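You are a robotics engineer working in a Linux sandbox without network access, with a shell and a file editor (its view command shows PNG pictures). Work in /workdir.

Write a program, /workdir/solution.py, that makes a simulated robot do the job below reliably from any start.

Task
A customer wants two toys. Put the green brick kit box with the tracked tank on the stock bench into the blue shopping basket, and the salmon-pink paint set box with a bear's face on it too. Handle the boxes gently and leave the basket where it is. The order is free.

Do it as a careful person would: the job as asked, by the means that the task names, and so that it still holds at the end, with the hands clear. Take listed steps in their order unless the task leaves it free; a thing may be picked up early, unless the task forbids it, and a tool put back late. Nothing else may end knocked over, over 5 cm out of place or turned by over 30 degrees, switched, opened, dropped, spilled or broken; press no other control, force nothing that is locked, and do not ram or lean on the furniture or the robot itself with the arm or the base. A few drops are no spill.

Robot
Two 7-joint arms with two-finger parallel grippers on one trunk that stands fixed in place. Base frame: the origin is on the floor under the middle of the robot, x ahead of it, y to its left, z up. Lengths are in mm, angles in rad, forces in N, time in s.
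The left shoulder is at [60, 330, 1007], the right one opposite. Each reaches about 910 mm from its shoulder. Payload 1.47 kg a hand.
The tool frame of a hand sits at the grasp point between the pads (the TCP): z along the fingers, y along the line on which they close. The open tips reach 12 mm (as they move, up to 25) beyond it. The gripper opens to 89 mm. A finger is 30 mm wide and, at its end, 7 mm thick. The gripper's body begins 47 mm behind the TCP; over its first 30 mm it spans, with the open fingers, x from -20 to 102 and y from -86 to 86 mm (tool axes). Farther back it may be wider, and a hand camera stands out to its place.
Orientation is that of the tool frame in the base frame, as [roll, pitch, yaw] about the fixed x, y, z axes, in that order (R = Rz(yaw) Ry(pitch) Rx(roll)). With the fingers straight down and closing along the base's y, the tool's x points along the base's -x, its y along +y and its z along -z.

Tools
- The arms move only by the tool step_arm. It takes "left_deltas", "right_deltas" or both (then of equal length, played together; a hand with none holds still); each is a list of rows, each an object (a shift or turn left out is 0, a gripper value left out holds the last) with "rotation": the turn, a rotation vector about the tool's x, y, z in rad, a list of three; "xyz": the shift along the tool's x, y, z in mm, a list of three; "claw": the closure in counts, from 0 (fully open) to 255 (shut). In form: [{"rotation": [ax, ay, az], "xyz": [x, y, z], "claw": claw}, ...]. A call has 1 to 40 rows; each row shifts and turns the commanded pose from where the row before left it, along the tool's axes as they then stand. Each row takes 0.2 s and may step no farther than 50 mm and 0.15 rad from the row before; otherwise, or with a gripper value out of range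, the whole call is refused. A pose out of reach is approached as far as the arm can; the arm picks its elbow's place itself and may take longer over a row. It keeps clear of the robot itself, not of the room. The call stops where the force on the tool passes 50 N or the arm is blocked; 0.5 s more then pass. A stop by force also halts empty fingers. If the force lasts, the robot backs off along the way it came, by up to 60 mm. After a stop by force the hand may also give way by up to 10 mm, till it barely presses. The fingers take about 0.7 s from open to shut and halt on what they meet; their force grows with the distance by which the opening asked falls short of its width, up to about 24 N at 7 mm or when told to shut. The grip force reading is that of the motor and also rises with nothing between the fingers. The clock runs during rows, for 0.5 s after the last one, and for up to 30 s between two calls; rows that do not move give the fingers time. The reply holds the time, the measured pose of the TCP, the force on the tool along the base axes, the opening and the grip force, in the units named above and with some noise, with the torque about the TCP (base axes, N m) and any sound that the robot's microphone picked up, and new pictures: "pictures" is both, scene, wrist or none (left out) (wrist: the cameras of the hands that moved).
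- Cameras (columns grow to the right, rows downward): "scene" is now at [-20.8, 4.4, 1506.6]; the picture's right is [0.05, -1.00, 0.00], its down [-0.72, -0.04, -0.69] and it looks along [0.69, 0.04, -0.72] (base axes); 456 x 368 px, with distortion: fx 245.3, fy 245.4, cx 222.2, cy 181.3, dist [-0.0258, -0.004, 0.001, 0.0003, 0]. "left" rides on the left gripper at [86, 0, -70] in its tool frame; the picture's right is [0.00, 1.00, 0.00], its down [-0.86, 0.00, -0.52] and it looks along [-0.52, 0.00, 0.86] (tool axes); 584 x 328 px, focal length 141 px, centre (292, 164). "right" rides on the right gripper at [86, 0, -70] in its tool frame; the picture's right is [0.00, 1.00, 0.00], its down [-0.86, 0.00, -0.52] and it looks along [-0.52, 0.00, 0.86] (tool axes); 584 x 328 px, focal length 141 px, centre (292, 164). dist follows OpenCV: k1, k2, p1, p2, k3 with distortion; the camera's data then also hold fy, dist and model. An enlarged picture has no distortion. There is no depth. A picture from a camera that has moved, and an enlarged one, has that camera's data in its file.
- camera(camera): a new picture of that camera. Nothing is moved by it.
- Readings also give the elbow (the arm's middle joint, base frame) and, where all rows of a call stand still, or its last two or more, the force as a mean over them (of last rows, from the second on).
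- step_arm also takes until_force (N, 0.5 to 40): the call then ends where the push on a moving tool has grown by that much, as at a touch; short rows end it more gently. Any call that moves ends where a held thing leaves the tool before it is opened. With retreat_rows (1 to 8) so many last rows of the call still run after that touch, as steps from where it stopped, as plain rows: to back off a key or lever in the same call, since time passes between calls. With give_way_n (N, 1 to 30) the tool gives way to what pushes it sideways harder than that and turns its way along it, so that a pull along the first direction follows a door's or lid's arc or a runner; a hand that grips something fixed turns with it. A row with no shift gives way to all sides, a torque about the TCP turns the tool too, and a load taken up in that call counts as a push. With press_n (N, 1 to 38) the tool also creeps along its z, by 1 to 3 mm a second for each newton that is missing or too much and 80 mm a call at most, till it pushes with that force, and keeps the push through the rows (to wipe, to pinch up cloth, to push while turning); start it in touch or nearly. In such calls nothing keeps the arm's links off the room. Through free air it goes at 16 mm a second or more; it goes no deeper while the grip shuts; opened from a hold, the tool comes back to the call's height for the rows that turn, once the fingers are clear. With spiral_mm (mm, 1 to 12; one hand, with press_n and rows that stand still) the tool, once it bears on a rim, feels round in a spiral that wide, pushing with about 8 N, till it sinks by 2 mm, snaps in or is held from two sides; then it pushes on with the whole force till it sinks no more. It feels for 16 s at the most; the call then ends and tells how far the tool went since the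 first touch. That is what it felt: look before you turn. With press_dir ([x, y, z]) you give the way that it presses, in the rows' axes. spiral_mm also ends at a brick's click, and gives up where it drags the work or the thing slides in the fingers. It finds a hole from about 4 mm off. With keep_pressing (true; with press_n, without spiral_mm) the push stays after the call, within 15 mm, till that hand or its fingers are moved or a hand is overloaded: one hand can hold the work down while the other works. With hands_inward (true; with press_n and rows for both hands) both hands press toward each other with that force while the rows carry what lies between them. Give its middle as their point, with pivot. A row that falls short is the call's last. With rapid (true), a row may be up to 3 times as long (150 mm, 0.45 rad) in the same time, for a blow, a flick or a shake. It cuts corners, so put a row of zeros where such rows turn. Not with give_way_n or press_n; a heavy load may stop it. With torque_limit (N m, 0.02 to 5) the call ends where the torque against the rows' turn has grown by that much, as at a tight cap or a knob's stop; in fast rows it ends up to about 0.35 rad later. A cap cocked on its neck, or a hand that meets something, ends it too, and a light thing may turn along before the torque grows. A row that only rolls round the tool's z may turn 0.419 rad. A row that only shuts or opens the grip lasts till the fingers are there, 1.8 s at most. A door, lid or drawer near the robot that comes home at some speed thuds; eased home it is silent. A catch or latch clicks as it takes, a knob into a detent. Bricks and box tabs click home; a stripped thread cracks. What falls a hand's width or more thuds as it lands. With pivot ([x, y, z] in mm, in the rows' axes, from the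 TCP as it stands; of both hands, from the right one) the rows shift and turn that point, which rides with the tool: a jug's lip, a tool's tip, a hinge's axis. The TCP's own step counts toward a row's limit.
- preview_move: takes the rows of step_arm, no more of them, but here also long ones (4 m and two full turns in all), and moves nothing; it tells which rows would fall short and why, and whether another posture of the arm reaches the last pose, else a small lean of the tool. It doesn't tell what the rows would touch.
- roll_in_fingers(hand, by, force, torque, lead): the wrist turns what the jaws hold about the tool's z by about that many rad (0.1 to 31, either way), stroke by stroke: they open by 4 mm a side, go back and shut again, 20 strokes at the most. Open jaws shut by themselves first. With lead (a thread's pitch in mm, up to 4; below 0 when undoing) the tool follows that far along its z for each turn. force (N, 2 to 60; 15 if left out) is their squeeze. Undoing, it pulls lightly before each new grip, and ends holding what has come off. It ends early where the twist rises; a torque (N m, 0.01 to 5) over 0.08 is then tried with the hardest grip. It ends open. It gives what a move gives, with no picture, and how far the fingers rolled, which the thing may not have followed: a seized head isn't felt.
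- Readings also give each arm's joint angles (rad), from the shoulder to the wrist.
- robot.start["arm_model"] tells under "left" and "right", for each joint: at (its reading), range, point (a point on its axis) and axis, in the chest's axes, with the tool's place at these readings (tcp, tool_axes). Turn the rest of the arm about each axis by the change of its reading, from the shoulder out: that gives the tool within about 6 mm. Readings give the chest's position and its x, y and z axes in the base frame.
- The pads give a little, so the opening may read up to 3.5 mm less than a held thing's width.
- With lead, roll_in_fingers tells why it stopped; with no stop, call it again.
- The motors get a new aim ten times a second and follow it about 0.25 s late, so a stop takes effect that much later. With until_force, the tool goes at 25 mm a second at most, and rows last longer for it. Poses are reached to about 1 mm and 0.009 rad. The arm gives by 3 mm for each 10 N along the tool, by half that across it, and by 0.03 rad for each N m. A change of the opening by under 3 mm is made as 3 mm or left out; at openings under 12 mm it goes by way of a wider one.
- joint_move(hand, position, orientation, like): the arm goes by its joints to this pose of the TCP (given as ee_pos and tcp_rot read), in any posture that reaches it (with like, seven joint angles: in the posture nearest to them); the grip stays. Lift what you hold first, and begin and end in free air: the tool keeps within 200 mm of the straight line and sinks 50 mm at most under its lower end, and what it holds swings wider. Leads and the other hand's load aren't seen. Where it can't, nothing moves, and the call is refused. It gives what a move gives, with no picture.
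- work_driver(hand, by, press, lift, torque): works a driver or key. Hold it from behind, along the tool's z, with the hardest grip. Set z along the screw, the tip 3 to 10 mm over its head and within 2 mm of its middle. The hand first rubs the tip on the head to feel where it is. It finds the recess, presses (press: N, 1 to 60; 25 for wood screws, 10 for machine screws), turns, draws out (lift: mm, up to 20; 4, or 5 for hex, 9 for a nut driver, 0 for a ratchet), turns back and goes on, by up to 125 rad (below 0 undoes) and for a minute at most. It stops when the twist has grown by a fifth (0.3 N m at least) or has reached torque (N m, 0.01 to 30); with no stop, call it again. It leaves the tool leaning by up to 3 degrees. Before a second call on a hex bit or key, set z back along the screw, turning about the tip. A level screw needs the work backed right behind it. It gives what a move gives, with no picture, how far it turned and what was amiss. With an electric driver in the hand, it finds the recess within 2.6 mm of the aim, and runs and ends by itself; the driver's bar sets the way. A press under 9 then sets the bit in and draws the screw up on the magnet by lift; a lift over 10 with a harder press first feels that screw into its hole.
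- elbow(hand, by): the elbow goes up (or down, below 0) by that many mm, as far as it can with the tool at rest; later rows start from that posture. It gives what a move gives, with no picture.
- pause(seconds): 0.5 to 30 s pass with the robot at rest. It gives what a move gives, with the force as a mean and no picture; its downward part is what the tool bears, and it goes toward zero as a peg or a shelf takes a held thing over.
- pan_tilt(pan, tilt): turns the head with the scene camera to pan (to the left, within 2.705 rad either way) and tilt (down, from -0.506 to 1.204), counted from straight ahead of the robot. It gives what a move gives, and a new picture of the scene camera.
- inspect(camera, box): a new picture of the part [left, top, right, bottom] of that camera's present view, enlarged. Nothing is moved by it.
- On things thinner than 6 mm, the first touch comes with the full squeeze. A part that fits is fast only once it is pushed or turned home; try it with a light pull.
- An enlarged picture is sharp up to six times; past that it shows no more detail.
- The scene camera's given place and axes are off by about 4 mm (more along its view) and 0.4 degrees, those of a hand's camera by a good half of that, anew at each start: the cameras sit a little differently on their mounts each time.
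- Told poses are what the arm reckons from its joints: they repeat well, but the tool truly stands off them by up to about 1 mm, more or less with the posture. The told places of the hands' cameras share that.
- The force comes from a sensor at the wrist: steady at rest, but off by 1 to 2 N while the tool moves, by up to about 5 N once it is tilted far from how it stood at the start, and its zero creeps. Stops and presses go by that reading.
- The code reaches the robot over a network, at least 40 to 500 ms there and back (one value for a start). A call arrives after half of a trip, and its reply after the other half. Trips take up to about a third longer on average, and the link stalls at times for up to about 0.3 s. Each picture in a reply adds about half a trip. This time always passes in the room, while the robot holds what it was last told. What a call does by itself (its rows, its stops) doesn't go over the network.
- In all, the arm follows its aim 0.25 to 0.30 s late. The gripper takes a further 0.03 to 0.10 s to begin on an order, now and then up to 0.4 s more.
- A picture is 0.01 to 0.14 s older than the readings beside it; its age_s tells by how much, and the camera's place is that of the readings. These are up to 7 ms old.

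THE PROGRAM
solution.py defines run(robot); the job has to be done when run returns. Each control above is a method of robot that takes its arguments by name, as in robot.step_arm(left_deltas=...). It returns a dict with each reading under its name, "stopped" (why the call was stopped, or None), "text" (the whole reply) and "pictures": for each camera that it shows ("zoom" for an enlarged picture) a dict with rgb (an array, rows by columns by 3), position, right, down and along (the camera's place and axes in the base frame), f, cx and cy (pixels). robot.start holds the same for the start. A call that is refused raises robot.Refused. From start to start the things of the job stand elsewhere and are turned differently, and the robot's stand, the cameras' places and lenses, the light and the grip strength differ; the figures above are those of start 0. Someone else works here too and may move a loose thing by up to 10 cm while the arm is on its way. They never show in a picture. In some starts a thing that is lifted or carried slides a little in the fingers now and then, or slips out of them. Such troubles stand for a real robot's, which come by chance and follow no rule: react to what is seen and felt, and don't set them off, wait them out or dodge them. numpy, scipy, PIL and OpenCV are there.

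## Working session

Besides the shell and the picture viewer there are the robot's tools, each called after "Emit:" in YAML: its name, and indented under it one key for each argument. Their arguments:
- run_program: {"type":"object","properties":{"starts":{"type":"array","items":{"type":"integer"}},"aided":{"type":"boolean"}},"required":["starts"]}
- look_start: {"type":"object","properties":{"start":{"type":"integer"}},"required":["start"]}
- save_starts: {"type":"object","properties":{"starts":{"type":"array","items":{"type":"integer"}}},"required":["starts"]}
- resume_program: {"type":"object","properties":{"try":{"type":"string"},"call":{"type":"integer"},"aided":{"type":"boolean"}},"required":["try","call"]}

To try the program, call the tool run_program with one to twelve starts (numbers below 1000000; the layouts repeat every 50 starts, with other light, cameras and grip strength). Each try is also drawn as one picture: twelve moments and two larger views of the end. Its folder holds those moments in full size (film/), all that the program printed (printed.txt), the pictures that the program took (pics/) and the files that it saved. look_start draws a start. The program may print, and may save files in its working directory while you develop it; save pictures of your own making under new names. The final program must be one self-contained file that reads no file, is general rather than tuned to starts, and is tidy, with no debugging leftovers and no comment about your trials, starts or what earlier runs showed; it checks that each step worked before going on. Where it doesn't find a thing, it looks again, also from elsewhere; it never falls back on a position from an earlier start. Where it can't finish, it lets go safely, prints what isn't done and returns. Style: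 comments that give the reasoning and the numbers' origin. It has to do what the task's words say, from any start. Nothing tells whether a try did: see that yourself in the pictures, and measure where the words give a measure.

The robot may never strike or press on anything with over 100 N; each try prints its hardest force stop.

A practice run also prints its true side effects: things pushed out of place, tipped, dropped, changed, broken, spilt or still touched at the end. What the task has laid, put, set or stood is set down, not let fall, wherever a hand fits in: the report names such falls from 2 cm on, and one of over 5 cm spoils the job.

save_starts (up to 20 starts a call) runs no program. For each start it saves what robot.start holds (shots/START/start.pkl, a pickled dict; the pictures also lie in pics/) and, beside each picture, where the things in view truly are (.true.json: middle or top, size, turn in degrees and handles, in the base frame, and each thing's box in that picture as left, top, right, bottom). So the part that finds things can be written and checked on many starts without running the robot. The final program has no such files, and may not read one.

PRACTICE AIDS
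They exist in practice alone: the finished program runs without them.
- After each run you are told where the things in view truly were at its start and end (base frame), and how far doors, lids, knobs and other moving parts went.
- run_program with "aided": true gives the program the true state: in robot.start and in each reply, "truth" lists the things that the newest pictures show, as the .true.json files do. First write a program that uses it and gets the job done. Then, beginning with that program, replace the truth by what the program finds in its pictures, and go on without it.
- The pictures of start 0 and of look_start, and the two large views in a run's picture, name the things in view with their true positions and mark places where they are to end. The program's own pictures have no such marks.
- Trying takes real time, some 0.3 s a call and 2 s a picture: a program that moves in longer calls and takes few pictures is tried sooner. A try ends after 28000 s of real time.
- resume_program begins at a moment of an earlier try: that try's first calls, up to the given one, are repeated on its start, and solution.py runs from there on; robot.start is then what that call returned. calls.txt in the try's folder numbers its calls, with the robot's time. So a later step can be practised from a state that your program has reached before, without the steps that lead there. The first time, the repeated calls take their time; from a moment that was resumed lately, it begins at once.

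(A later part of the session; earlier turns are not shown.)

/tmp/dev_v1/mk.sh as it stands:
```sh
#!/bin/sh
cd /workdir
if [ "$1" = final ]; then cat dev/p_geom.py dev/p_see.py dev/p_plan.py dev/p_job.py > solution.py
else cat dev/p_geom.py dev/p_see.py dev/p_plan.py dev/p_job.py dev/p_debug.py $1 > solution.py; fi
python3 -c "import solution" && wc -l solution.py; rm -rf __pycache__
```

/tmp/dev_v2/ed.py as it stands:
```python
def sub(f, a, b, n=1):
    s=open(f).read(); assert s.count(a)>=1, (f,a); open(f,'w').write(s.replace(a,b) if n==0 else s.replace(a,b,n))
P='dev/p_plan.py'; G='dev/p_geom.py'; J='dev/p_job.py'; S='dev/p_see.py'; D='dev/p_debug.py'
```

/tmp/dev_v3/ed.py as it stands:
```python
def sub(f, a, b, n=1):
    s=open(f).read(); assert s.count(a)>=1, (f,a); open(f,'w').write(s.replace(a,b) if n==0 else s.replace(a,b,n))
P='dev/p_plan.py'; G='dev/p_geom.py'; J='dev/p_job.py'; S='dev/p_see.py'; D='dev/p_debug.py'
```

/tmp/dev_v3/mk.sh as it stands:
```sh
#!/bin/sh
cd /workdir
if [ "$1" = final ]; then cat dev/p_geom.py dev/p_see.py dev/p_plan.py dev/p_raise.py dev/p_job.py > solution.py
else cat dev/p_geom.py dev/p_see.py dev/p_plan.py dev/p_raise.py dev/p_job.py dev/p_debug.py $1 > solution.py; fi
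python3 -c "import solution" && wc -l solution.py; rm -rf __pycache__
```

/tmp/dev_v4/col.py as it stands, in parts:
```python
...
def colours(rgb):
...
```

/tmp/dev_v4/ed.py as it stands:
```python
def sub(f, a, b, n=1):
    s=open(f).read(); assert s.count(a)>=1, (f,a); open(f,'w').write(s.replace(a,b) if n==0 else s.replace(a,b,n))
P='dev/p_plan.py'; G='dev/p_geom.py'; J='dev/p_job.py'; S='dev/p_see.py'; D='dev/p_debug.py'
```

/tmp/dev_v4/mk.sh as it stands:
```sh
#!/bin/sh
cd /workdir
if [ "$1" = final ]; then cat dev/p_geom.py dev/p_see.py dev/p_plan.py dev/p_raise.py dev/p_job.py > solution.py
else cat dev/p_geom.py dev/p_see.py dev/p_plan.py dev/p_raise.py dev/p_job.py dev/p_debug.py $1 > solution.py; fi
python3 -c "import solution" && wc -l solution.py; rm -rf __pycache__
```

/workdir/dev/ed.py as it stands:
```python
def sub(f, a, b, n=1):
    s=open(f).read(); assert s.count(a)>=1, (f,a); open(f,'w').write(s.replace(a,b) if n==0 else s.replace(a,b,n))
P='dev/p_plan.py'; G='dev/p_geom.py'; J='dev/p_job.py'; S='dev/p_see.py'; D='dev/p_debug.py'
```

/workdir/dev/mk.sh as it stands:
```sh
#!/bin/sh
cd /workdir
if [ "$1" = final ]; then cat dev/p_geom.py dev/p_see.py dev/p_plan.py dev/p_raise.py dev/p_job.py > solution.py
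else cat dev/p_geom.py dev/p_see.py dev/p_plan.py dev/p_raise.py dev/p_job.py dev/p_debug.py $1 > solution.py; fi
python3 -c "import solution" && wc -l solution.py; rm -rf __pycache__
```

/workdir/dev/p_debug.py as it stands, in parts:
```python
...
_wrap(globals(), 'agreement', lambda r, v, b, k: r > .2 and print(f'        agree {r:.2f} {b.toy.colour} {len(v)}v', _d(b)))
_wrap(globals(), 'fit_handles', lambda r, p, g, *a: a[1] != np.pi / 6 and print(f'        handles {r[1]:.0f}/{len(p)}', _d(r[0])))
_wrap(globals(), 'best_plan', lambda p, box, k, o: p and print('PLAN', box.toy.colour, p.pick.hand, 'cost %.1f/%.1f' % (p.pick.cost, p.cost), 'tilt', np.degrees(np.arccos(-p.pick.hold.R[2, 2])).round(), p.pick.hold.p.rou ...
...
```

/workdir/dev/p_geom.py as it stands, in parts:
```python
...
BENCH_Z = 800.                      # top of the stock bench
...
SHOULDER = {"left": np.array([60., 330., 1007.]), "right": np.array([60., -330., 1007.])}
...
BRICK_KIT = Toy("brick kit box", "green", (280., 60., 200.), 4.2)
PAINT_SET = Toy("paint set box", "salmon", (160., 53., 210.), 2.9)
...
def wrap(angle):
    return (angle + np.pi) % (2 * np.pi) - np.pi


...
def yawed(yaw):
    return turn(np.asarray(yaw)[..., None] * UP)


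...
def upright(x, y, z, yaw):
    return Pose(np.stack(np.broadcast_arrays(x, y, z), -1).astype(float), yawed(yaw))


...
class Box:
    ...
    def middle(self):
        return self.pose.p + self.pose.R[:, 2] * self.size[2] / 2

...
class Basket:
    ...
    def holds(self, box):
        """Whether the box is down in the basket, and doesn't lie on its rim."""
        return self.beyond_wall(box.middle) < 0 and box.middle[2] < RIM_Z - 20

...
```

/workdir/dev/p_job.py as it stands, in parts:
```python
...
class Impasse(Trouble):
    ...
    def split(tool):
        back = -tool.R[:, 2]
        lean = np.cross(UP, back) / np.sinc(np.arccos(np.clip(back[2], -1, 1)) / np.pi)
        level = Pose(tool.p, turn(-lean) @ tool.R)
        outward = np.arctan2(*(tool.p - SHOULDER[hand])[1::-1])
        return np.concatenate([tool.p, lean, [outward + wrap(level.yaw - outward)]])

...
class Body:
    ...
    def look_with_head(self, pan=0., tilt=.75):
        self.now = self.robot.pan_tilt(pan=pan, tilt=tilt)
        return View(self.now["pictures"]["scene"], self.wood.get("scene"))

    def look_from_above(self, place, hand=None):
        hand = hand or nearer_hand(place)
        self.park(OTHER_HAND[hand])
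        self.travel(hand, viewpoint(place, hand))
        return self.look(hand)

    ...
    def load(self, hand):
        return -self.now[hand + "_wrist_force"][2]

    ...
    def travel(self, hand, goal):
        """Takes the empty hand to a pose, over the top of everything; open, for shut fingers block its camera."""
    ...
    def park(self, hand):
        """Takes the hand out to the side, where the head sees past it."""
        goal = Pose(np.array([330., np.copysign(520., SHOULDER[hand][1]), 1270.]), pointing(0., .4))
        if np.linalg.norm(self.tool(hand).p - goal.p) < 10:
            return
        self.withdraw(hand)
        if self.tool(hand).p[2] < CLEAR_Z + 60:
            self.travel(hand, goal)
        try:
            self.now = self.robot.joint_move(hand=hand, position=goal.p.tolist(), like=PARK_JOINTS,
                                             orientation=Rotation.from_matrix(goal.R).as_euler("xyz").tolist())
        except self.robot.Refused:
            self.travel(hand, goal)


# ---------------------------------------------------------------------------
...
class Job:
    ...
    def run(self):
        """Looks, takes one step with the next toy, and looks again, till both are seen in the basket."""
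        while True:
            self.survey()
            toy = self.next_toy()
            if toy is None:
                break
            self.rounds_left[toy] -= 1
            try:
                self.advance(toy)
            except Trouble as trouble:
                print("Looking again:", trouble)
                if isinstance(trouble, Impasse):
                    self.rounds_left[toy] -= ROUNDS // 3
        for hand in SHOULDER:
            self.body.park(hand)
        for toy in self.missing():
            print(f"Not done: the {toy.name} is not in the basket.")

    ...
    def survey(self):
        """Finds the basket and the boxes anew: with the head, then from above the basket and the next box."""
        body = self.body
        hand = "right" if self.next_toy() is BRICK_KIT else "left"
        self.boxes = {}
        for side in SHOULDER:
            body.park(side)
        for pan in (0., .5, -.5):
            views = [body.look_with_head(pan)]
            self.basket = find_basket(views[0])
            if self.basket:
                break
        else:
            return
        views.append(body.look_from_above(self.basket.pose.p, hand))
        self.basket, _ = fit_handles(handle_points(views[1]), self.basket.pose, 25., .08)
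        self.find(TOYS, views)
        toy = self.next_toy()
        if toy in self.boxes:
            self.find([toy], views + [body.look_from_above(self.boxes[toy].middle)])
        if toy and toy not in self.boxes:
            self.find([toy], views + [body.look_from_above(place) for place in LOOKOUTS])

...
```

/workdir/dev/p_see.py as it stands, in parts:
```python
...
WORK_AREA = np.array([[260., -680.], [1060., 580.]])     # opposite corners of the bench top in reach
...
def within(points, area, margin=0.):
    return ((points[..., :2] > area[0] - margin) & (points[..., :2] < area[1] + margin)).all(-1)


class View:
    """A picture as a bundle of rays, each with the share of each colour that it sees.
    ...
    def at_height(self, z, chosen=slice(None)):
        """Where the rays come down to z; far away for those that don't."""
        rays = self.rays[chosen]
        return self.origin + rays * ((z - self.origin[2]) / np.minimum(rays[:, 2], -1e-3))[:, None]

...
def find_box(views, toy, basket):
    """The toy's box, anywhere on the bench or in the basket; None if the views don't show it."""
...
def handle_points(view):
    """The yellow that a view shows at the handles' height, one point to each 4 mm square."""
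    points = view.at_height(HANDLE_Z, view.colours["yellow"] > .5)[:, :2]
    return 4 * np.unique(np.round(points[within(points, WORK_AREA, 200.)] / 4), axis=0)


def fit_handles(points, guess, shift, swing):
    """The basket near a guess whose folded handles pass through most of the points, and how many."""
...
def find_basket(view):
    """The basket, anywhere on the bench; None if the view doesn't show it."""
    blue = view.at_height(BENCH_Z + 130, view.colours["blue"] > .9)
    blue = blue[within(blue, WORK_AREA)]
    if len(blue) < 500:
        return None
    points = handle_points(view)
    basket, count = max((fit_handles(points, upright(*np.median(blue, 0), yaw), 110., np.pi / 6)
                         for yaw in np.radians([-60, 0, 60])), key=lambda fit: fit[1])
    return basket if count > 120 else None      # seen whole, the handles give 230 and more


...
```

```bash
cd /workdir && ls runs/041_start24/pics | grep png | tail -12 && cat > dev/t_pics.py <<'E'
import sys, json, glob, os; sys.path.insert(0,'/workdir')
import numpy as np, cv2
exec(''.join(open('dev/'+f).read() for f in ('p_geom.py',os.environ.get('SEE','p_see.py'))))
np.set_printoptions(precision=1, suppress=True)
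def pic(run,name):
    d=json.load(open(f'runs/{run}/pics/{name}.json')); d={k:(np.array(v) if isinstance(v,list) else v) for k,v in d.items()}
    d['rgb']=cv2.imread(f'runs/{run}/pics/{name}.png')[...,::-1].copy(); return d
def views_of(run,names):
    W={c:View(pic(run,'000_'+c)).wood for c in ('scene','left','right')}
    return [View(pic(run,n),W[n[4:]]) for n in names]
def _d(b): return 'None' if b is None else f"{b.middle if isinstance(b, Box) else b.pose.p} yaw {np.degrees(b.pose.yaw):.1f} tilt {np.degrees(np.arccos(np.clip(b.pose.R[2,2],-1,1))):.0f}" + (f" h{b.size[2]:.0f}" if isinstance(b, Box) else '')
if __name__=='__main__':
    run=sys.argv[1]
    _a=agreement
    def agreement(v,b,k):
        r=_a(v,b,k); print('   cand %.2f'%r,_d(b), 'holds',k.holds(b)); return r
    _r=refit_box
    def refit_box(v,b,k,s,w,roll=0.):
        r=_r(v,b,k,s,w,roll)
        if s<50: print('        fit %.0f'%r[1],_d(r[0]))
        return r
    for names in sys.argv[2:]:
        vs=views_of(run,names.split(',')); k=find_basket(vs[0]); k,_=fit_handles(handle_points(vs[1]),k.pose,25.,.08)
        print(names,_d(k)); print('  ->',_d(find_box(vs,BRICK_KIT,k)))
E
export OMP_NUM_THREADS=1; python3 dev/t_pics.py 041_start24 039_scene,041_left 072_scene,074_left 072_scene,074_left,078_right; cat runs/041_start24/pics/072_scene.json
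python3 - <<'E'
import cv2,numpy as np
r='/workdir/runs/041_start24/pics/'
a=[cv2.imread(r+n+'.png') for n in('072_scene','074_left','078_right')]
top=np.hstack([cv2.resize(a[0][60:260,100:400],None,fx=2,fy=2,interpolation=cv2.INTER_CUBIC),cv2.resize(a[1][0:200,150:450],None,fx=2,fy=2,interpolation=cv2.INTER_CUBIC)])
bot=np.zeros((328,1200,3),np.uint8); bot[:,:584]=a[1]; bot[:,600:1184]=a[2]
cv2.imwrite('/workdir/pics/v1.png',np.vstack([top,bot]))
E
```

```text
062_left.png
072_scene.png
074_left.png
078_right.png
081_right.png
083_scene.png
085_right.png
088_right.png
091_right.png
093_scene.png
095_right.png
098_right.png
039_scene,041_left [838.1 -31.9 803. ] yaw 6.8 tilt 0
        fit 2576 [838.  -62.1 900. ] yaw 13.3 tilt 0 h200
        fit 1738 [810.6 -44.2 940. ] yaw 10.0 tilt 0 h280
        fit 400 [854.4 -48.4 830. ] yaw 6.8 tilt 90 h200
        fit 2617 [840.4 -73.2 902.9] yaw 13.6 tilt 7 h200
        fit 1783 [832.2 -68.9 942.9] yaw 13.3 tilt 16 h280
   cand 0.73 [838.  -62.1 900. ] yaw 13.3 tilt 0 h200 holds True
  -> [838.  -62.1 900. ] yaw 13.3 tilt 0 h200
072_scene,074_left [763.5  28.8 803. ] yaw -85.2 tilt 0
        fit 1336 [958.8 -60.8 900. ] yaw 72.4 tilt 0 h200
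        fit 1669 [783.7 -42.2 940. ] yaw 16.2 tilt 0 h280
        fit 1619 [ 983.6 -128.7  830. ] yaw 40.6 tilt 90 h200
        fit 1877 [969.5 -69.2 900.2] yaw 55.2 tilt 33 h200
        fit 1986 [ 960.1 -109.7  859.8] yaw -43.3 tilt 77 h280
   cand 0.56 [ 960.1 -109.7  859.8] yaw -43.3 tilt 77 h280 holds False
  -> [ 960.1 -109.7  859.8] yaw -43.3 tilt 77 h280
072_scene,074_left,078_right [763.5  28.8 803. ] yaw -85.2 tilt 0
        fit 1940 [941.4 -25.7 900. ] yaw 93.3 tilt 0 h200
        fit 1966 [963.7 -34.9 940. ] yaw 94.2 tilt 0 h280
        fit 2503 [987.2 -31.6 830. ] yaw 80.6 tilt 90 h200
        fit 2686 [969.2 -22.5 895.1] yaw -93.5 tilt 41 h200
        fit 2883 [973.1 -40.5 843.5] yaw -19.4 tilt 96 h280
   cand 0.54 [973.1 -40.5 843.5] yaw -19.4 tilt 96 h280 holds False
  -> [973.1 -40.5 843.5] yaw -19.4 tilt 96 h280
{"position": [-18.3, -0.1, 1510.9], "right": [-0.0013, -1.0, 0.0], "down": [-0.6828, 0.0009, -0.7306], "along": [0.7306, -0.0009, -0.6828], "f": 201.0, "cx": 222.2, "cy": 181.3, "fy": 201.1, "dist": [-0.0258, -0.004, 0.001, 0.0003, 0], "model": "radial", "age_s": 0.045}
```

View /workdir/pics/v1.png

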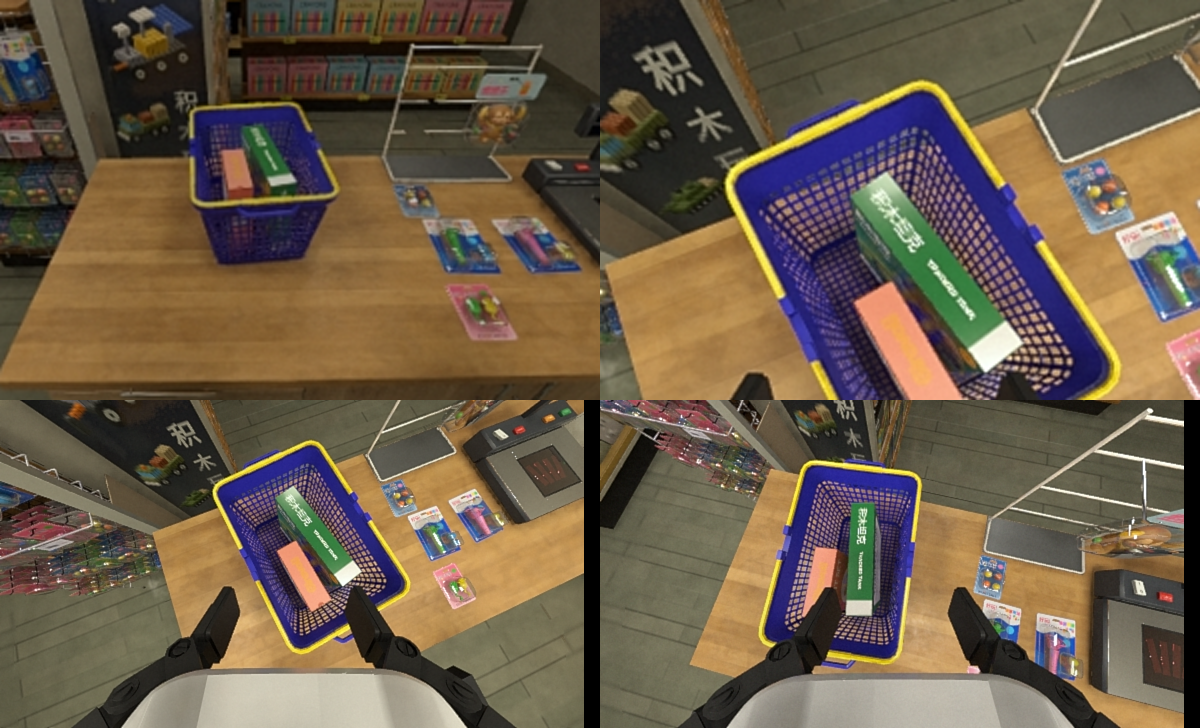

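```bash
cd /workdir && export OMP_NUM_THREADS=1 && cat > /tmp/t1.py <<'E'
import sys; sys.path.insert(0,'dev')
from t_pics import *
run='041_start24'
ims=[]
for n in ('004_scene','039_scene','072_scene','083_scene','074_left'):
    v,=views_of(run,[n]); pts=handle_points(v)
    blue = v.at_height(BENCH_Z + 130, v.colours["blue"] > .9); blue = blue[within(blue, WORK_AREA)]
    print(n,len(pts),np.median(blue,0))
    for yaw in np.radians([-60,0,60]):
        k,c=fit_handles(pts, upright(*np.median(blue, 0), yaw), 110., np.pi / 6); print('   ',_d(k),'%.0f'%c)
    k,c=fit_handles(pts,upright(836.,-31.,0.,.1),15,.03); print('   true',_d(k),'%.0f'%c)
    im=np.zeros((350,240,3),np.uint8)
    for x,y in pts: cv2.circle(im,(int(120-(y+30)/2),int(175-(x-836)/2)),1,(0,255,255),-1)
    ims.append(im)
cv2.imwrite('pics/v1.png',np.hstack(ims))
E
python3 /tmp/t1.py; cat dev/t_handle.py; cat dev/t_see.py
```

```text
004_scene 345 [788.8 -40.7 930. ]
import sys; sys.path.insert(0,'dev')
from t_see import *
from scipy.optimize import minimize
D=[]
for n,L in logs():
    for e in L:
        w=e['tag'].split()
        if w[0] not in ('hover','up','over','off') or 'scene' in e['pictures']: continue
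        v=View(next(iter(e['pictures'].values()))); tk=tbasket(e['truth'])
        ch=np.flatnonzero(v.colours['yellow']>.5); at=v.at_height(HANDLE_Z,ch)[:,:2]
        ok=off_handle(tk.pose[None],at)[0]<30
        if ok.sum()<300: continue
        ch=np.random.default_rng(0).choice(ch[ok],300,p=(lambda w:w/w.sum())(1/np.abs(v.rays[ch[ok],2])**2))
        D.append((np.tile(tk.pose.local(v.origin)+[0,0,FLOOR_Z],(300,1)),v.rays[ch]@tk.pose.R))
O=np.concatenate([d[0] for d in D]);Rr=np.concatenate([d[1] for d in D])
def res(x):
    p=(O+Rr*((x[0]-O[:,2])/Rr[:,2])[:,None])[:,:2]
    q=np.abs(p)-(x[1:3]-x[3]); return np.linalg.norm(np.maximum(q,0),axis=-1)+np.minimum(q.max(-1),0)-x[3],p
r=minimize(lambda x:np.mean(np.log1p((res(x)[0]/12)**2)),[1021,218,147,28],method='Nelder-Mead'); print(len(D),r.x,r.fun)
d,p=res(r.x); print(np.percentile(d,[5,25,50,75,95]))
im=np.zeros((800,1100,3),np.uint8)
for a in p: cv2.circle(im,(int(a[0]*2+550),int(a[1]*2+400)),0,(0,255,255))
cv2.imwrite('pics/v1.png',im)
import sys,time; sys.path.insert(0,'dev')
from logs import *
exec(open('dev/p_geom.py').read()+open('dev/p_see.py').read())
np.set_printoptions(precision=1,suppress=True)
NAME={BRICK_KIT:'brick kit box',PAINT_SET:'craft kit box'}
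def tbox(T,toy):
    t=T[NAME[toy]]; return Box(toy,np.array(toy.size),upright(*t['centre'][:2],t['centre'][2]-toy.size[2]/2,np.radians(t['yaw'])))
def tbasket(T):
    t=T['shopping basket']; return Basket(upright(*t['centre'][:2],FLOOR_Z,np.radians(t['yaw'])))
def err(a,b,local=False):
    if a is None: return 'None'
    d=a.pose.p-b.pose.p
    if local: d=d@b.pose.R
    return '%5.1f %5.1f %5.1f°'%(d[0],d[1],np.degrees(wrap(2*(a.pose.yaw-b.pose.yaw))/2))
def woods(L): return {c:View(p).wood for c,p in L[0]['pictures'].items()}
if __name__=='__main__':
  for n,L in logs():
    W=woods(L)
    e=L[1]; v=View(e['pictures']['scene'],W['scene'])
    k=find_basket(v); out=f'{n[9:]:3s} basket {err(k,tbasket(e["truth"]))}'; t2=time.time()
    for toy in NAME:
        b=find_box([v],toy,k); out+=f' | {err(b,tbox(e["truth"],toy))} %.2f'%agreement([v],b,k)
    print(out,'  %.2f'%(time.time()-t2),' '.join('%.2f %.2f %.0f,'%(*w[0],w[1]) for w in W.values()))Traceback (most recent call last):
  File "/tmp/t1.py", line 10, in <module>
    k,c=fit_handles(pts, upright(*np.median(blue, 0), yaw), 110., np.pi / 6); print('   ',_d(k),'%.0f'%c)
                                                                                          ^^
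NameError: name '_d' is not defined. Did you mean: 'id'?
```

View /workdir/pics/v1.png

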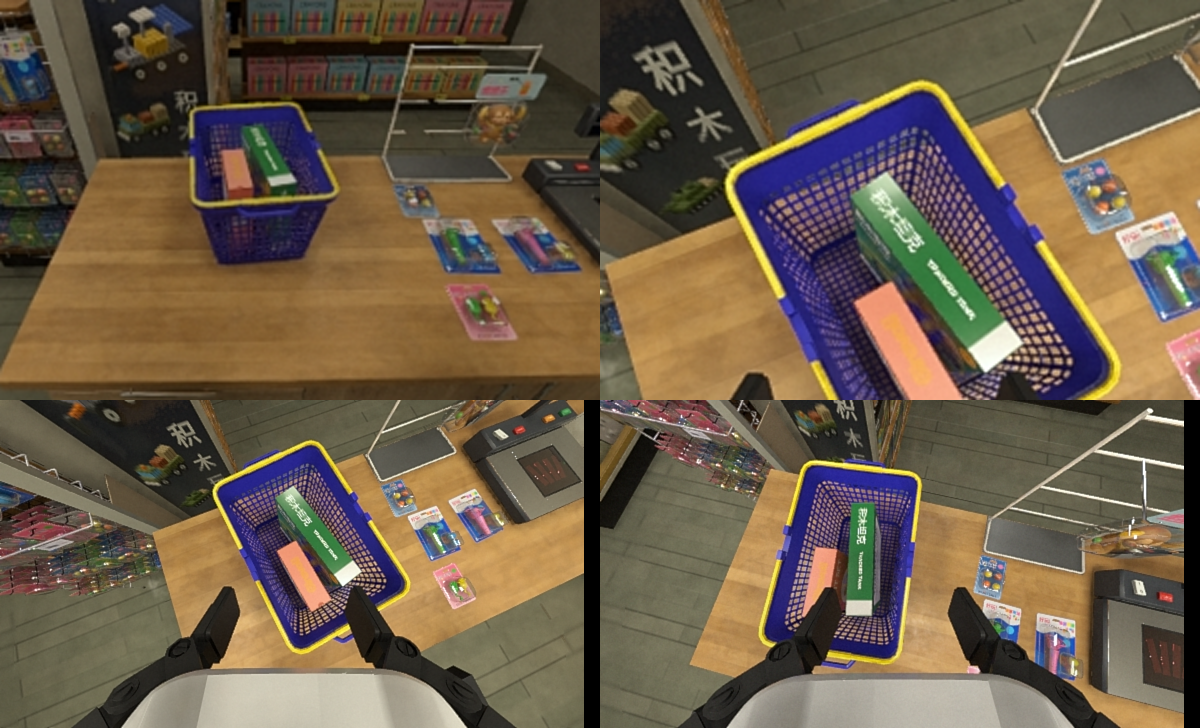

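```bash
cd /workdir && export OMP_NUM_THREADS=1 && sed -i 's/^from t_pics import \*/from t_pics import *; from t_pics import _d/' /tmp/t1.py && python3 /tmp/t1.py
```

```text
004_scene 345 [788.8 -40.7 930. ]
    [768.   32.7 803. ] yaw -84.0 tilt 0 99
    [849.  -26.3 803. ] yaw 6.6 tilt 0 160
    [768.1  32.6 803. ] yaw 96.0 tilt 0 99
   true [849.  -26.2 803. ] yaw 6.6 tilt 0 160
039_scene 297 [702.8 -35.8 930. ]
    [771.8  33.  803. ] yaw -84.3 tilt 0 137
    [839.1 -10.3 803. ] yaw 12.3 tilt 0 169
    [771.9  33.  803. ] yaw 95.7 tilt 0 137
   true [850.8 -26.  803. ] yaw 6.1 tilt 0 206
072_scene 285 [688.5 -50.4 930. ]
    [770.5  33.5 803. ] yaw -83.8 tilt 0 132
    [824.9 -30.4 803. ] yaw 4.6 tilt 0 104
    [770.5  33.4 803. ] yaw 96.2 tilt 0 132
   true [850.4 -26.1 803. ] yaw 6.2 tilt 0 195
083_scene 291 [688.5 -50.6 930. ]
    [771.   33.4 803. ] yaw -84.0 tilt 0 135
    [824.9 -31.3 803. ] yaw 4.2 tilt 0 108
    [771.   33.4 803. ] yaw 96.1 tilt 0 135
   true [850.6 -26.  803. ] yaw 6.1 tilt 0 201
074_left 1192 [833.4  21.1 930. ]
    [900.6  41.4 803. ] yaw -83.8 tilt 0 499
    [838.5 -32.2 803. ] yaw 5.5 tilt 0 986
    [835.7 -71.6 803. ] yaw 23.1 tilt 0 434
   true [838.5 -32.2 803. ] yaw 5.5 tilt 0 986
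```

View /workdir/pics/v1.png

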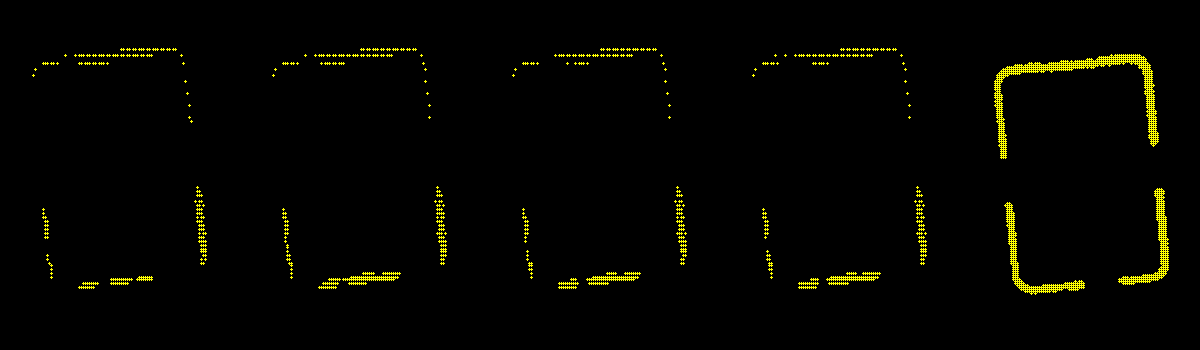

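```bash
cd /workdir && export OMP_NUM_THREADS=1 && cat > dev/t_bask.py <<'E'
# collects, for every survey, the blue and yellow points of the head view and of the look from above
import sys,re,pickle; sys.path.insert(0,'dev')
from t_pics import *
from multiprocessing import Pool
cv2.setNumThreads(1)
def item(n,vs,t):
    return dict(n=n,t=t,v=[dict(o=v.origin,blue=np.float32(v.rays[v.colours['blue']>.9]),pts=handle_points(v)) for v in vs])
def work(f):
    L=pickle.load(open(f,'rb')); W={c:View(p).wood for c,p in L[0]['pictures'].items()}; out=[]
    idx=[i for i,a in enumerate(L[:-1]) if a['tag'].startswith('look_with_head') and 'survey' in L[i+1]['tag']]
    for i in sorted(set(idx[:2]+idx[-1:])):
        t=L[i+1]['truth'].get('shopping basket')
        if t: out.append(item(f.split('/')[1]+':%d'%L[i]['n'],[View(p,W.get(c)) for e in L[i:i+2] for c,p in e['pictures'].items()],(*t['centre'][:2],t['yaw'])))
    return out
if __name__=='__main__':
    fs=[f for f in sorted(glob.glob('runs/0[23]*/log2.pkl')) if int(f[5:8])>=29 and int(f[5:8])<35]+sorted(glob.glob('runs/01[45]*/log2.pkl'))
    R=sum(Pool(2).map(work,fs,1),[])
    T={20:(577,-52,-1),21:(650,-50,0),22:(650,0,0),23:(650,-100,0),24:(836,-31,-174),25:(728,18,170),26:(558,-24,1),27:(634,-175,-15),28:(671,49,144),29:(644,26,-3)}
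    for s,t in T.items():
        run=f'041_start{s}'; names=sorted(os.path.basename(p)[:-4] for p in glob.glob(f'runs/{run}/pics/*.png'))[3:]
        for a,b in zip(names,names[1:]):
            if a.endswith('scene') and int(b[:3])-int(a[:3])>1: R.append(item(run+':'+a,views_of(run,[a,b]),t))
    pickle.dump(R,open('/tmp/bask.pkl','wb')); print(len(R))
E
time python3 dev/t_bask.py
cat > /tmp/t2.py <<'E'
import sys,pickle; sys.path.insert(0,'dev')
from t_pics import *
R=pickle.load(open('/tmp/bask.pkl','rb'))
for k in (0,1):
  for h in (60,100,130,170):
    for fn in (np.median,np.mean):
        E=[]
        for r in R:
            v=r['v'][k]; b=v['o']+v['blue']*((BENCH_Z+h-v['o'][2])/np.minimum(v['blue'][:,2:],-1e-3)); b=b[within(b,WORK_AREA)]
            E.append(fn(b,0)[:2]-r['t'][:2])
        E=np.array(E); print(k,h,fn.__name__,E.min(0),E.max(0))
for k in (0,1):
    C=sorted((round(fit_handles(r['v'][k]['pts'],upright(*r['t'][:2],0.,np.radians(r['t'][2])),20,.04)[1]),r['n'],len(r['v'][k]['blue'])) for r in R); print(C[:8],C[-1])
E
python3 /tmp/t2.py
```

```text
168
0 60 median [-88.1 -30.7] [82.8 66.5]
0 60 mean [-61. -37.] [81.1 38.5]
0 100 median [-123.   -24.3] [67.5 58. ]
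0 100 mean [-87.1 -40.5] [59.3 27.1]
0 130 median [-147.5  -24.6] [63.1 49.8]
0 130 mean [-109.5  -34.8] [49.5 20.7]
0 170 median [-179.4  -30.9] [49.5 43.7]
0 170 mean [-126.8  -33.5] [38.8 17.3]
1 60 median [-29.8 -69.6] [127.3  62.7]
1 60 mean [-32.3 -57.9] [101.6  24.3]
1 100 median [-20.8 -61.4] [113.8  58.4]
1 100 mean [-25.3 -51.2] [89.2 21.8]
1 130 median [-14.7 -55.4] [103.4  55.4]
1 130 mean [-17.9 -46.3] [79.4 19.9]
1 170 median [ -2.8 -48.5] [90.5 53.6]
1 170 mean [ -3.2 -39.7] [63.6 19.9]
[(160, '041_start24:004_scene', 4346), (195, '041_start24:072_scene', 3273), (199, '041_start24:093_scene', 3257), (201, '041_start24:083_scene', 3268), (206, '041_start24:039_scene', 3456), (275, '034_start253:3', 5542), (280, '034_start209:3', 5693), (281, '034_start209:25', 5708)] (939, '033_start216:57', 8730)
[(655, '032_start166:106', 10579), (655, '041_start28:069_scene', 13590), (656, '032_start166:34', 12533), (658, '041_start25:073_scene', 11870), (658, '041_start28:121_scene', 11535), (662, '041_start25:039_scene', 14176), (665, '041_start28:045_scene', 13519), (671, '041_start28:090_scene', 14093)] (1004, '031_start157:103', 11509)
real	0m33.100s
user	0m41.259s
sys	0m8.185s
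```

```bash
cd /workdir && export OMP_NUM_THREADS=1 && python3 - <<'E'
import sys; sys.path.insert(0,'dev')
from ed import *
sub(S,'''    blue = view.at_height(BENCH_Z + 130, view.colours["blue"] > .9)
''','''    # Taken at this height, the mean of the blue is within 100 of the basket's middle.
    blue = view.at_height(BENCH_Z + 80, view.colours["blue"] > .9)
''')
sub(S,'''    basket, count = max((fit_handles(points, upright(*np.median(blue, 0), yaw), 110., np.pi / 6)
                         for yaw in np.radians([-60, 0, 60])), key=lambda fit: fit[1])
    return basket if count > 120 else None      # seen whole, the handles give 230 and more
''','''    rough, _ = max((fit_handles(points, upright(*blue.mean(0), yaw), 130., .35)
                    for yaw in np.radians(np.arange(0, 180, 30))), key=lambda fit: fit[1])
    basket, count = fit_handles(points, rough.pose, 25., .08)
    return basket if count > 60 else None       # seen whole, the handles give 160 and more
''')
sub(J,'''        for side in SHOULDER:
            body.park(side)
        for pan in (0., .5, -.5):
            views = [body.look_with_head(pan)]
            self.basket = find_basket(views[0])
            if self.basket:
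                break
        else:
            return
        views.append(body.look_from_above(self.basket.pose.p, hand))
        self.basket, _ = fit_handles(handle_points(views[1]), self.basket.pose, 25., .08)
''','''        for pan in (0., .5, -.5):
            body.park_both()
            views = [body.look_with_head(pan)]
            self.basket = find_basket(views[0])
            if self.basket:
                views.append(body.look_from_above(self.basket.pose.p, hand))
                self.basket = find_basket(views[1])
            if self.basket:
                break
        else:
            return
''')
sub(J,'''        for hand in SHOULDER:
            self.body.park(hand)
''','''        self.body.park_both()
''')
sub(J,'''            self.travel(hand, goal)


# ---''','''            self.travel(hand, goal)

    def park_both(self):
        for hand in SHOULDER:
            self.park(hand)


# ---''')
sub(D,"a[1] != np.pi / 6 and","a[1] != .35 and")
E
cat > /tmp/t3.py <<'E'
import sys,pickle,time; sys.path.insert(0,'dev')
import t_pics
from t_pics import *
from multiprocessing import Pool
R=pickle.load(open('/tmp/bask.pkl','rb'))
class V:
    def __init__(s,v): s.origin=v['o']; s.rays=v['blue']; s.colours={'blue':np.ones(len(s.rays))}; s.pts=v['pts']
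    at_height=View.at_height
t_pics.handle_points=lambda v:v.pts
def work(r):
    out=[]
    for v in r['v']:
        k=find_basket(V(v)); out.append([*(k.pose.p[:2]-r['t'][:2]),np.degrees(wrap(2*(k.pose.yaw-np.radians(r['t'][2])))/2)] if k else [999]*3)
    return out
t0=time.time(); E=np.array(Pool(2).map(work,R)); print((time.time()-t0)/len(R))
for k in (0,1): print(k,'rms',np.sqrt((E[:,k]**2).mean(0)),'max',np.abs(E[:,k]).max(0))
E
python3 /tmp/t3.py
```

```text
0.4760799024786268
0 rms [6.8 4.1 0.4] max [18.5  8.6  1.1]
1 rms [2.5 1.6 0.3] max [7.5 4.  0.9]
```

```bash
cd /workdir && export OMP_NUM_THREADS=1 && cat > /tmp/t4.py <<'E'
import sys,pickle,time; sys.path.insert(0,'dev')
from t_pics import *
from multiprocessing import Pool
R=pickle.load(open('/tmp/bask.pkl','rb'))
def work(a):
    i,r=a; rng=np.random.default_rng(i); out=[]
    for v in r['v']:
        ang=rng.uniform(0,np.pi); c=np.array(r['t'][:2]); pts=(v['pts']-c)@yawed(ang)[:2,:2].T+c
        g=np.append(c+rng.uniform(-115,115,2),0)
        rough,_=max((fit_handles(pts, upright(*g, yaw), 130., .35) for yaw in np.radians(np.arange(0, 180, 30))), key=lambda fit: fit[1])
        k,_=fit_handles(pts, rough.pose, 25., .08)
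        out.append([*(k.pose.p[:2]-c),np.degrees(wrap(2*(k.pose.yaw-ang-np.radians(r['t'][2])))/2)])
    return out
E=np.array(Pool(2).map(work,list(enumerate(R*2))))
for k in (0,1): print(k,'max',np.abs(E[:,k]).max(0),(np.abs(E[:,k]).max(1)>22).sum(),len(E))
E
python3 /tmp/t4.py
cat > /tmp/t5.py <<'E'
import sys; sys.path.insert(0,'dev')
from t_pics import *; from t_pics import _d
from multiprocessing import Pool
cv2.setNumThreads(1)
def work(run):
    names=sorted(os.path.basename(p)[:-4] for p in glob.glob(f'runs/{run}/pics/*.png'))[3:]; out=[run]
    sets=[(a,b) for a,b in zip(names,names[1:]) if a.endswith('scene') and int(b[:3])-int(a[:3])>1]
    for s in sets:
        vs=views_of(run,s); k=find_basket(vs[1]); l='  '+s[0][:3]+' '+str(k.pose.p[:2].round())
        for toy in (BRICK_KIT,PAINT_SET):
            b=find_box(vs,toy,k); l+=' | '+_d(b)+(' %.2f'%agreement(vs,b,k) if b else '')
        out.append(l.replace('.0','').replace('tilt 0 ',''))
    return '\n'.join(out)
print('\n'.join(Pool(2).map(work,[os.path.basename(p) for p in sorted(glob.glob('runs/'+sys.argv[1]+'*'))])))
E
python3 /tmp/t5.py 041
```

```text
0 max [17.4 16.2  1.1] 0 336
1 max [7.3 7.5 0.9] 0 336
041_start20
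  004 [575. -50.] | [ 556.1 -401.2  900. ] yaw 13.8 h200 0.82 | [552.8 304.4 905. ] yaw 42.3 h210 0.71
  037 [576. -52.] | [573.7 -87.7 900. ] yaw -1.1 h200 0.93 | [554.8 305.9 905. ] yaw 41.8 h210 0.65
  070 [576. -51.] | [574.3 -87.8 900. ] yaw -1.1 h200 0.90 | [512.6   3.8 905. ] yaw 0.1 h210 0.81
041_start21
  004 [650. -53.] | [ 790.4 -301.   900. ] yaw -19.8 h200 0.73 | [551.7 188.4 905. ] yaw -26.7 h210 0.70
  039 [649. -48.] | [ 652.6 -100.7  900. ] yaw 0.1 h200 0.84 | [553.4 190.7 905. ] yaw -27.7 h210 0.54
  073 [649. -48.] | [ 651.3 -100.7  900. ] yaw 0.3 h200 0.85 | [588.7  -4.9 905. ] yaw 1.2 h210 0.84
041_start22
  004 [656.   2.] | [ 685.4 -226.5  900. ] yaw -5.2 h200 0.68 | [855.6 265.  905. ] yaw 67.4 h210 0.73
  025 [656.   2.] | [ 515.9 -247.1  900. ] yaw -9.1 h200 0.57 | [856.5 265.9 905. ] yaw 67.3 h210 0.73
  049 [657.   2.] | [ 522.8 -256.9  900. ] yaw -8 h200 0.54 | [854.8 263.1 905. ] yaw 68.1 h210 0.71
  082 [650.  -3.] | [647.4 -38.9 900. ] yaw -8.7 h200 0.91 | [848.  257.9 905. ] yaw 68.3 h210 0.71
  112 [650.  -3.] | [648.1 -39.8 900. ] yaw -8.2 h200 0.93 | [711.8  45.7 905. ] yaw 0.8 h210 0.68
041_start23
  004 [649. -98.] | [ 859.7 -429.9  900. ] yaw -6.7 h200 0.63 | [637.8 177.4 905. ] yaw -2 h210 0.78
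  039 [ 650. -101.] | [ 658.  -136.8  900. ] yaw 7.3 h200 0.80 | [635.5 173.5 905. ] yaw -2.1 h210 0.78
  073 [ 650. -101.] | [ 657.8 -136.1  900. ] yaw 7.7 h200 0.79 | [591.7 -51.2 905. ] yaw -0.2 h210 0.80
041_start24
  004 [840. -31.] | [ 479.3 -376.3  900. ] yaw -23.3 h200 0.71 | [567.9 248.  905. ] yaw -31.1 h210 0.71
  039 [838. -32.] | [839.1 -61.8 900. ] yaw 13.3 h200 0.73 | [571.2 252.  905. ] yaw -32.7 h210 0.73
  072 [838. -32.] | [838.1 -63.9 900. ] yaw 13.1 h200 0.70 | [753.3   9.7 905. ] yaw 7.9 h210 0.71
  083 [841. -31.] | [842.  -61.9 900. ] yaw 13.4 h200 0.78 | [756.7  11.6 905. ] yaw 6.2 h210 0.73
  093 [841. -31.] | [840.5 -61.7 900. ] yaw 13.8 h200 0.80 | [756.7  11.5 905. ] yaw 7.4 h210 0.85
041_start25
  004 [724.  19.] | [ 869.6 -380.9  900. ] yaw -10.3 h200 0.77 | [565.4 368.1 905. ] yaw 75.1 h210 0.75
  039 [729.  18.] | [713.6 -16.1 900. ] yaw -10.7 h200 0.89 | [579.  371.8 905. ] yaw 76.2 h210 0.74
  073 [729.  19.] | [715.  -16.1 900. ] yaw -10.9 h200 0.87 | [677.1  84.4 905. ] yaw -9.3 h210 0.63
041_start26
  004 [560. -23.] | [ 743.6 -287.6  900. ] yaw -29.4 h200 0.74 | [531.6 322.7 905. ] yaw 20.5 h210 0.82
  038 [555. -22.] | [563.5 -51.7 900. ] yaw 9.6 h200 0.91 | [528.2 321.3 905. ] yaw 20.7 h210 0.76
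  072 [555. -22.] | [564.3 -52.  900. ] yaw 9.4 h200 0.85 | [479.8  28.9 905. ] yaw 2.3 h210 0.80
041_start27
  004 [ 633. -175.] | [ 547.  -449.5  900. ] yaw 7.8 h200 0.56 | [548.9 189.  905. ] yaw -29.8 h210 0.76
  032 [ 633. -175.] | [ 549.7 -456.2  900. ] yaw 11.5 h200 0.59 | [549.  189.1 905. ] yaw -29.3 h210 0.79
  057 [ 633. -175.] | [ 551.  -456.7  900. ] yaw 11.8 h200 0.60 | [549.5 189.6 905. ] yaw -29.1 h210 0.80
  084 [ 633. -175.] | [ 553.4 -456.7  900. ] yaw 11.5 h200 0.60 | [548.9 190.1 905. ] yaw -30 h210 0.80
  107 [ 633. -175.] | [ 558.8 -455.7  900. ] yaw 11.8 h200 0.62 | [548.5 191.1 905. ] yaw -30.1 h210 0.80
  139 [ 634. -174.] | [ 626.7 -213.6  900. ] yaw -7.9 h200 0.87 | [549.8 188.2 905. ] yaw -26.9 h210 0.71
  169 [ 633. -174.] | [ 627.1 -215.7  900. ] yaw -6.8 h200 0.86 | [ 591.4 -106.1  905. ] yaw -14.1 h210 0.74
041_start28
  004 [671.  49.] | [ 645.  -311.3  900. ] yaw -1.5 h200 0.66 | [597.1 438.7 905. ] yaw 4.8 h210 0.80
  045 [673.  49.] | [652.9  15.  900. ] yaw -29.6 h200 0.87 | [598.9 444.6 905. ] yaw 2.3 h210 0.84
  069 [673.  49.] | [652.7  14.7 900. ] yaw -29.7 h200 0.87 | [613.8 448.5 905. ] yaw 4.1 h210 0.82
  090 [673.  49.] | [654.2  14.7 900. ] yaw -29.4 h200 0.87 | [615.3 365.3 905. ] yaw -6 h210 0.78
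  121 [673.  48.] | [652.9  14.3 900. ] yaw -29.8 h200 0.87 | [654.8 129.6 905. ] yaw -37.4 h210 0.62
041_start29
  004 [641.  30.] | [ 420.7 -289.2  900. ] yaw 9.8 h200 0.87 | [530.1 329.7 905. ] yaw 70.9 h210 0.65
  039 [648.  27.] | [650.1 -11.3 900. ] yaw 4.8 h200 0.95 | [531.7 326.5 905. ] yaw 68.6 h210 0.60
  073 [648.  27.] | [649.6 -11.2 900. ] yaw 4.5 h200 0.93 | [590.4  83.5 905. ] yaw -2.5 h210 0.70
```

```bash
cd /workdir && dev/mk.sh final && cp -r dev /tmp/dev_v5 && awk 'length>120{print FNR": "length}' solution.py
```

```text
1294 solution.py
```

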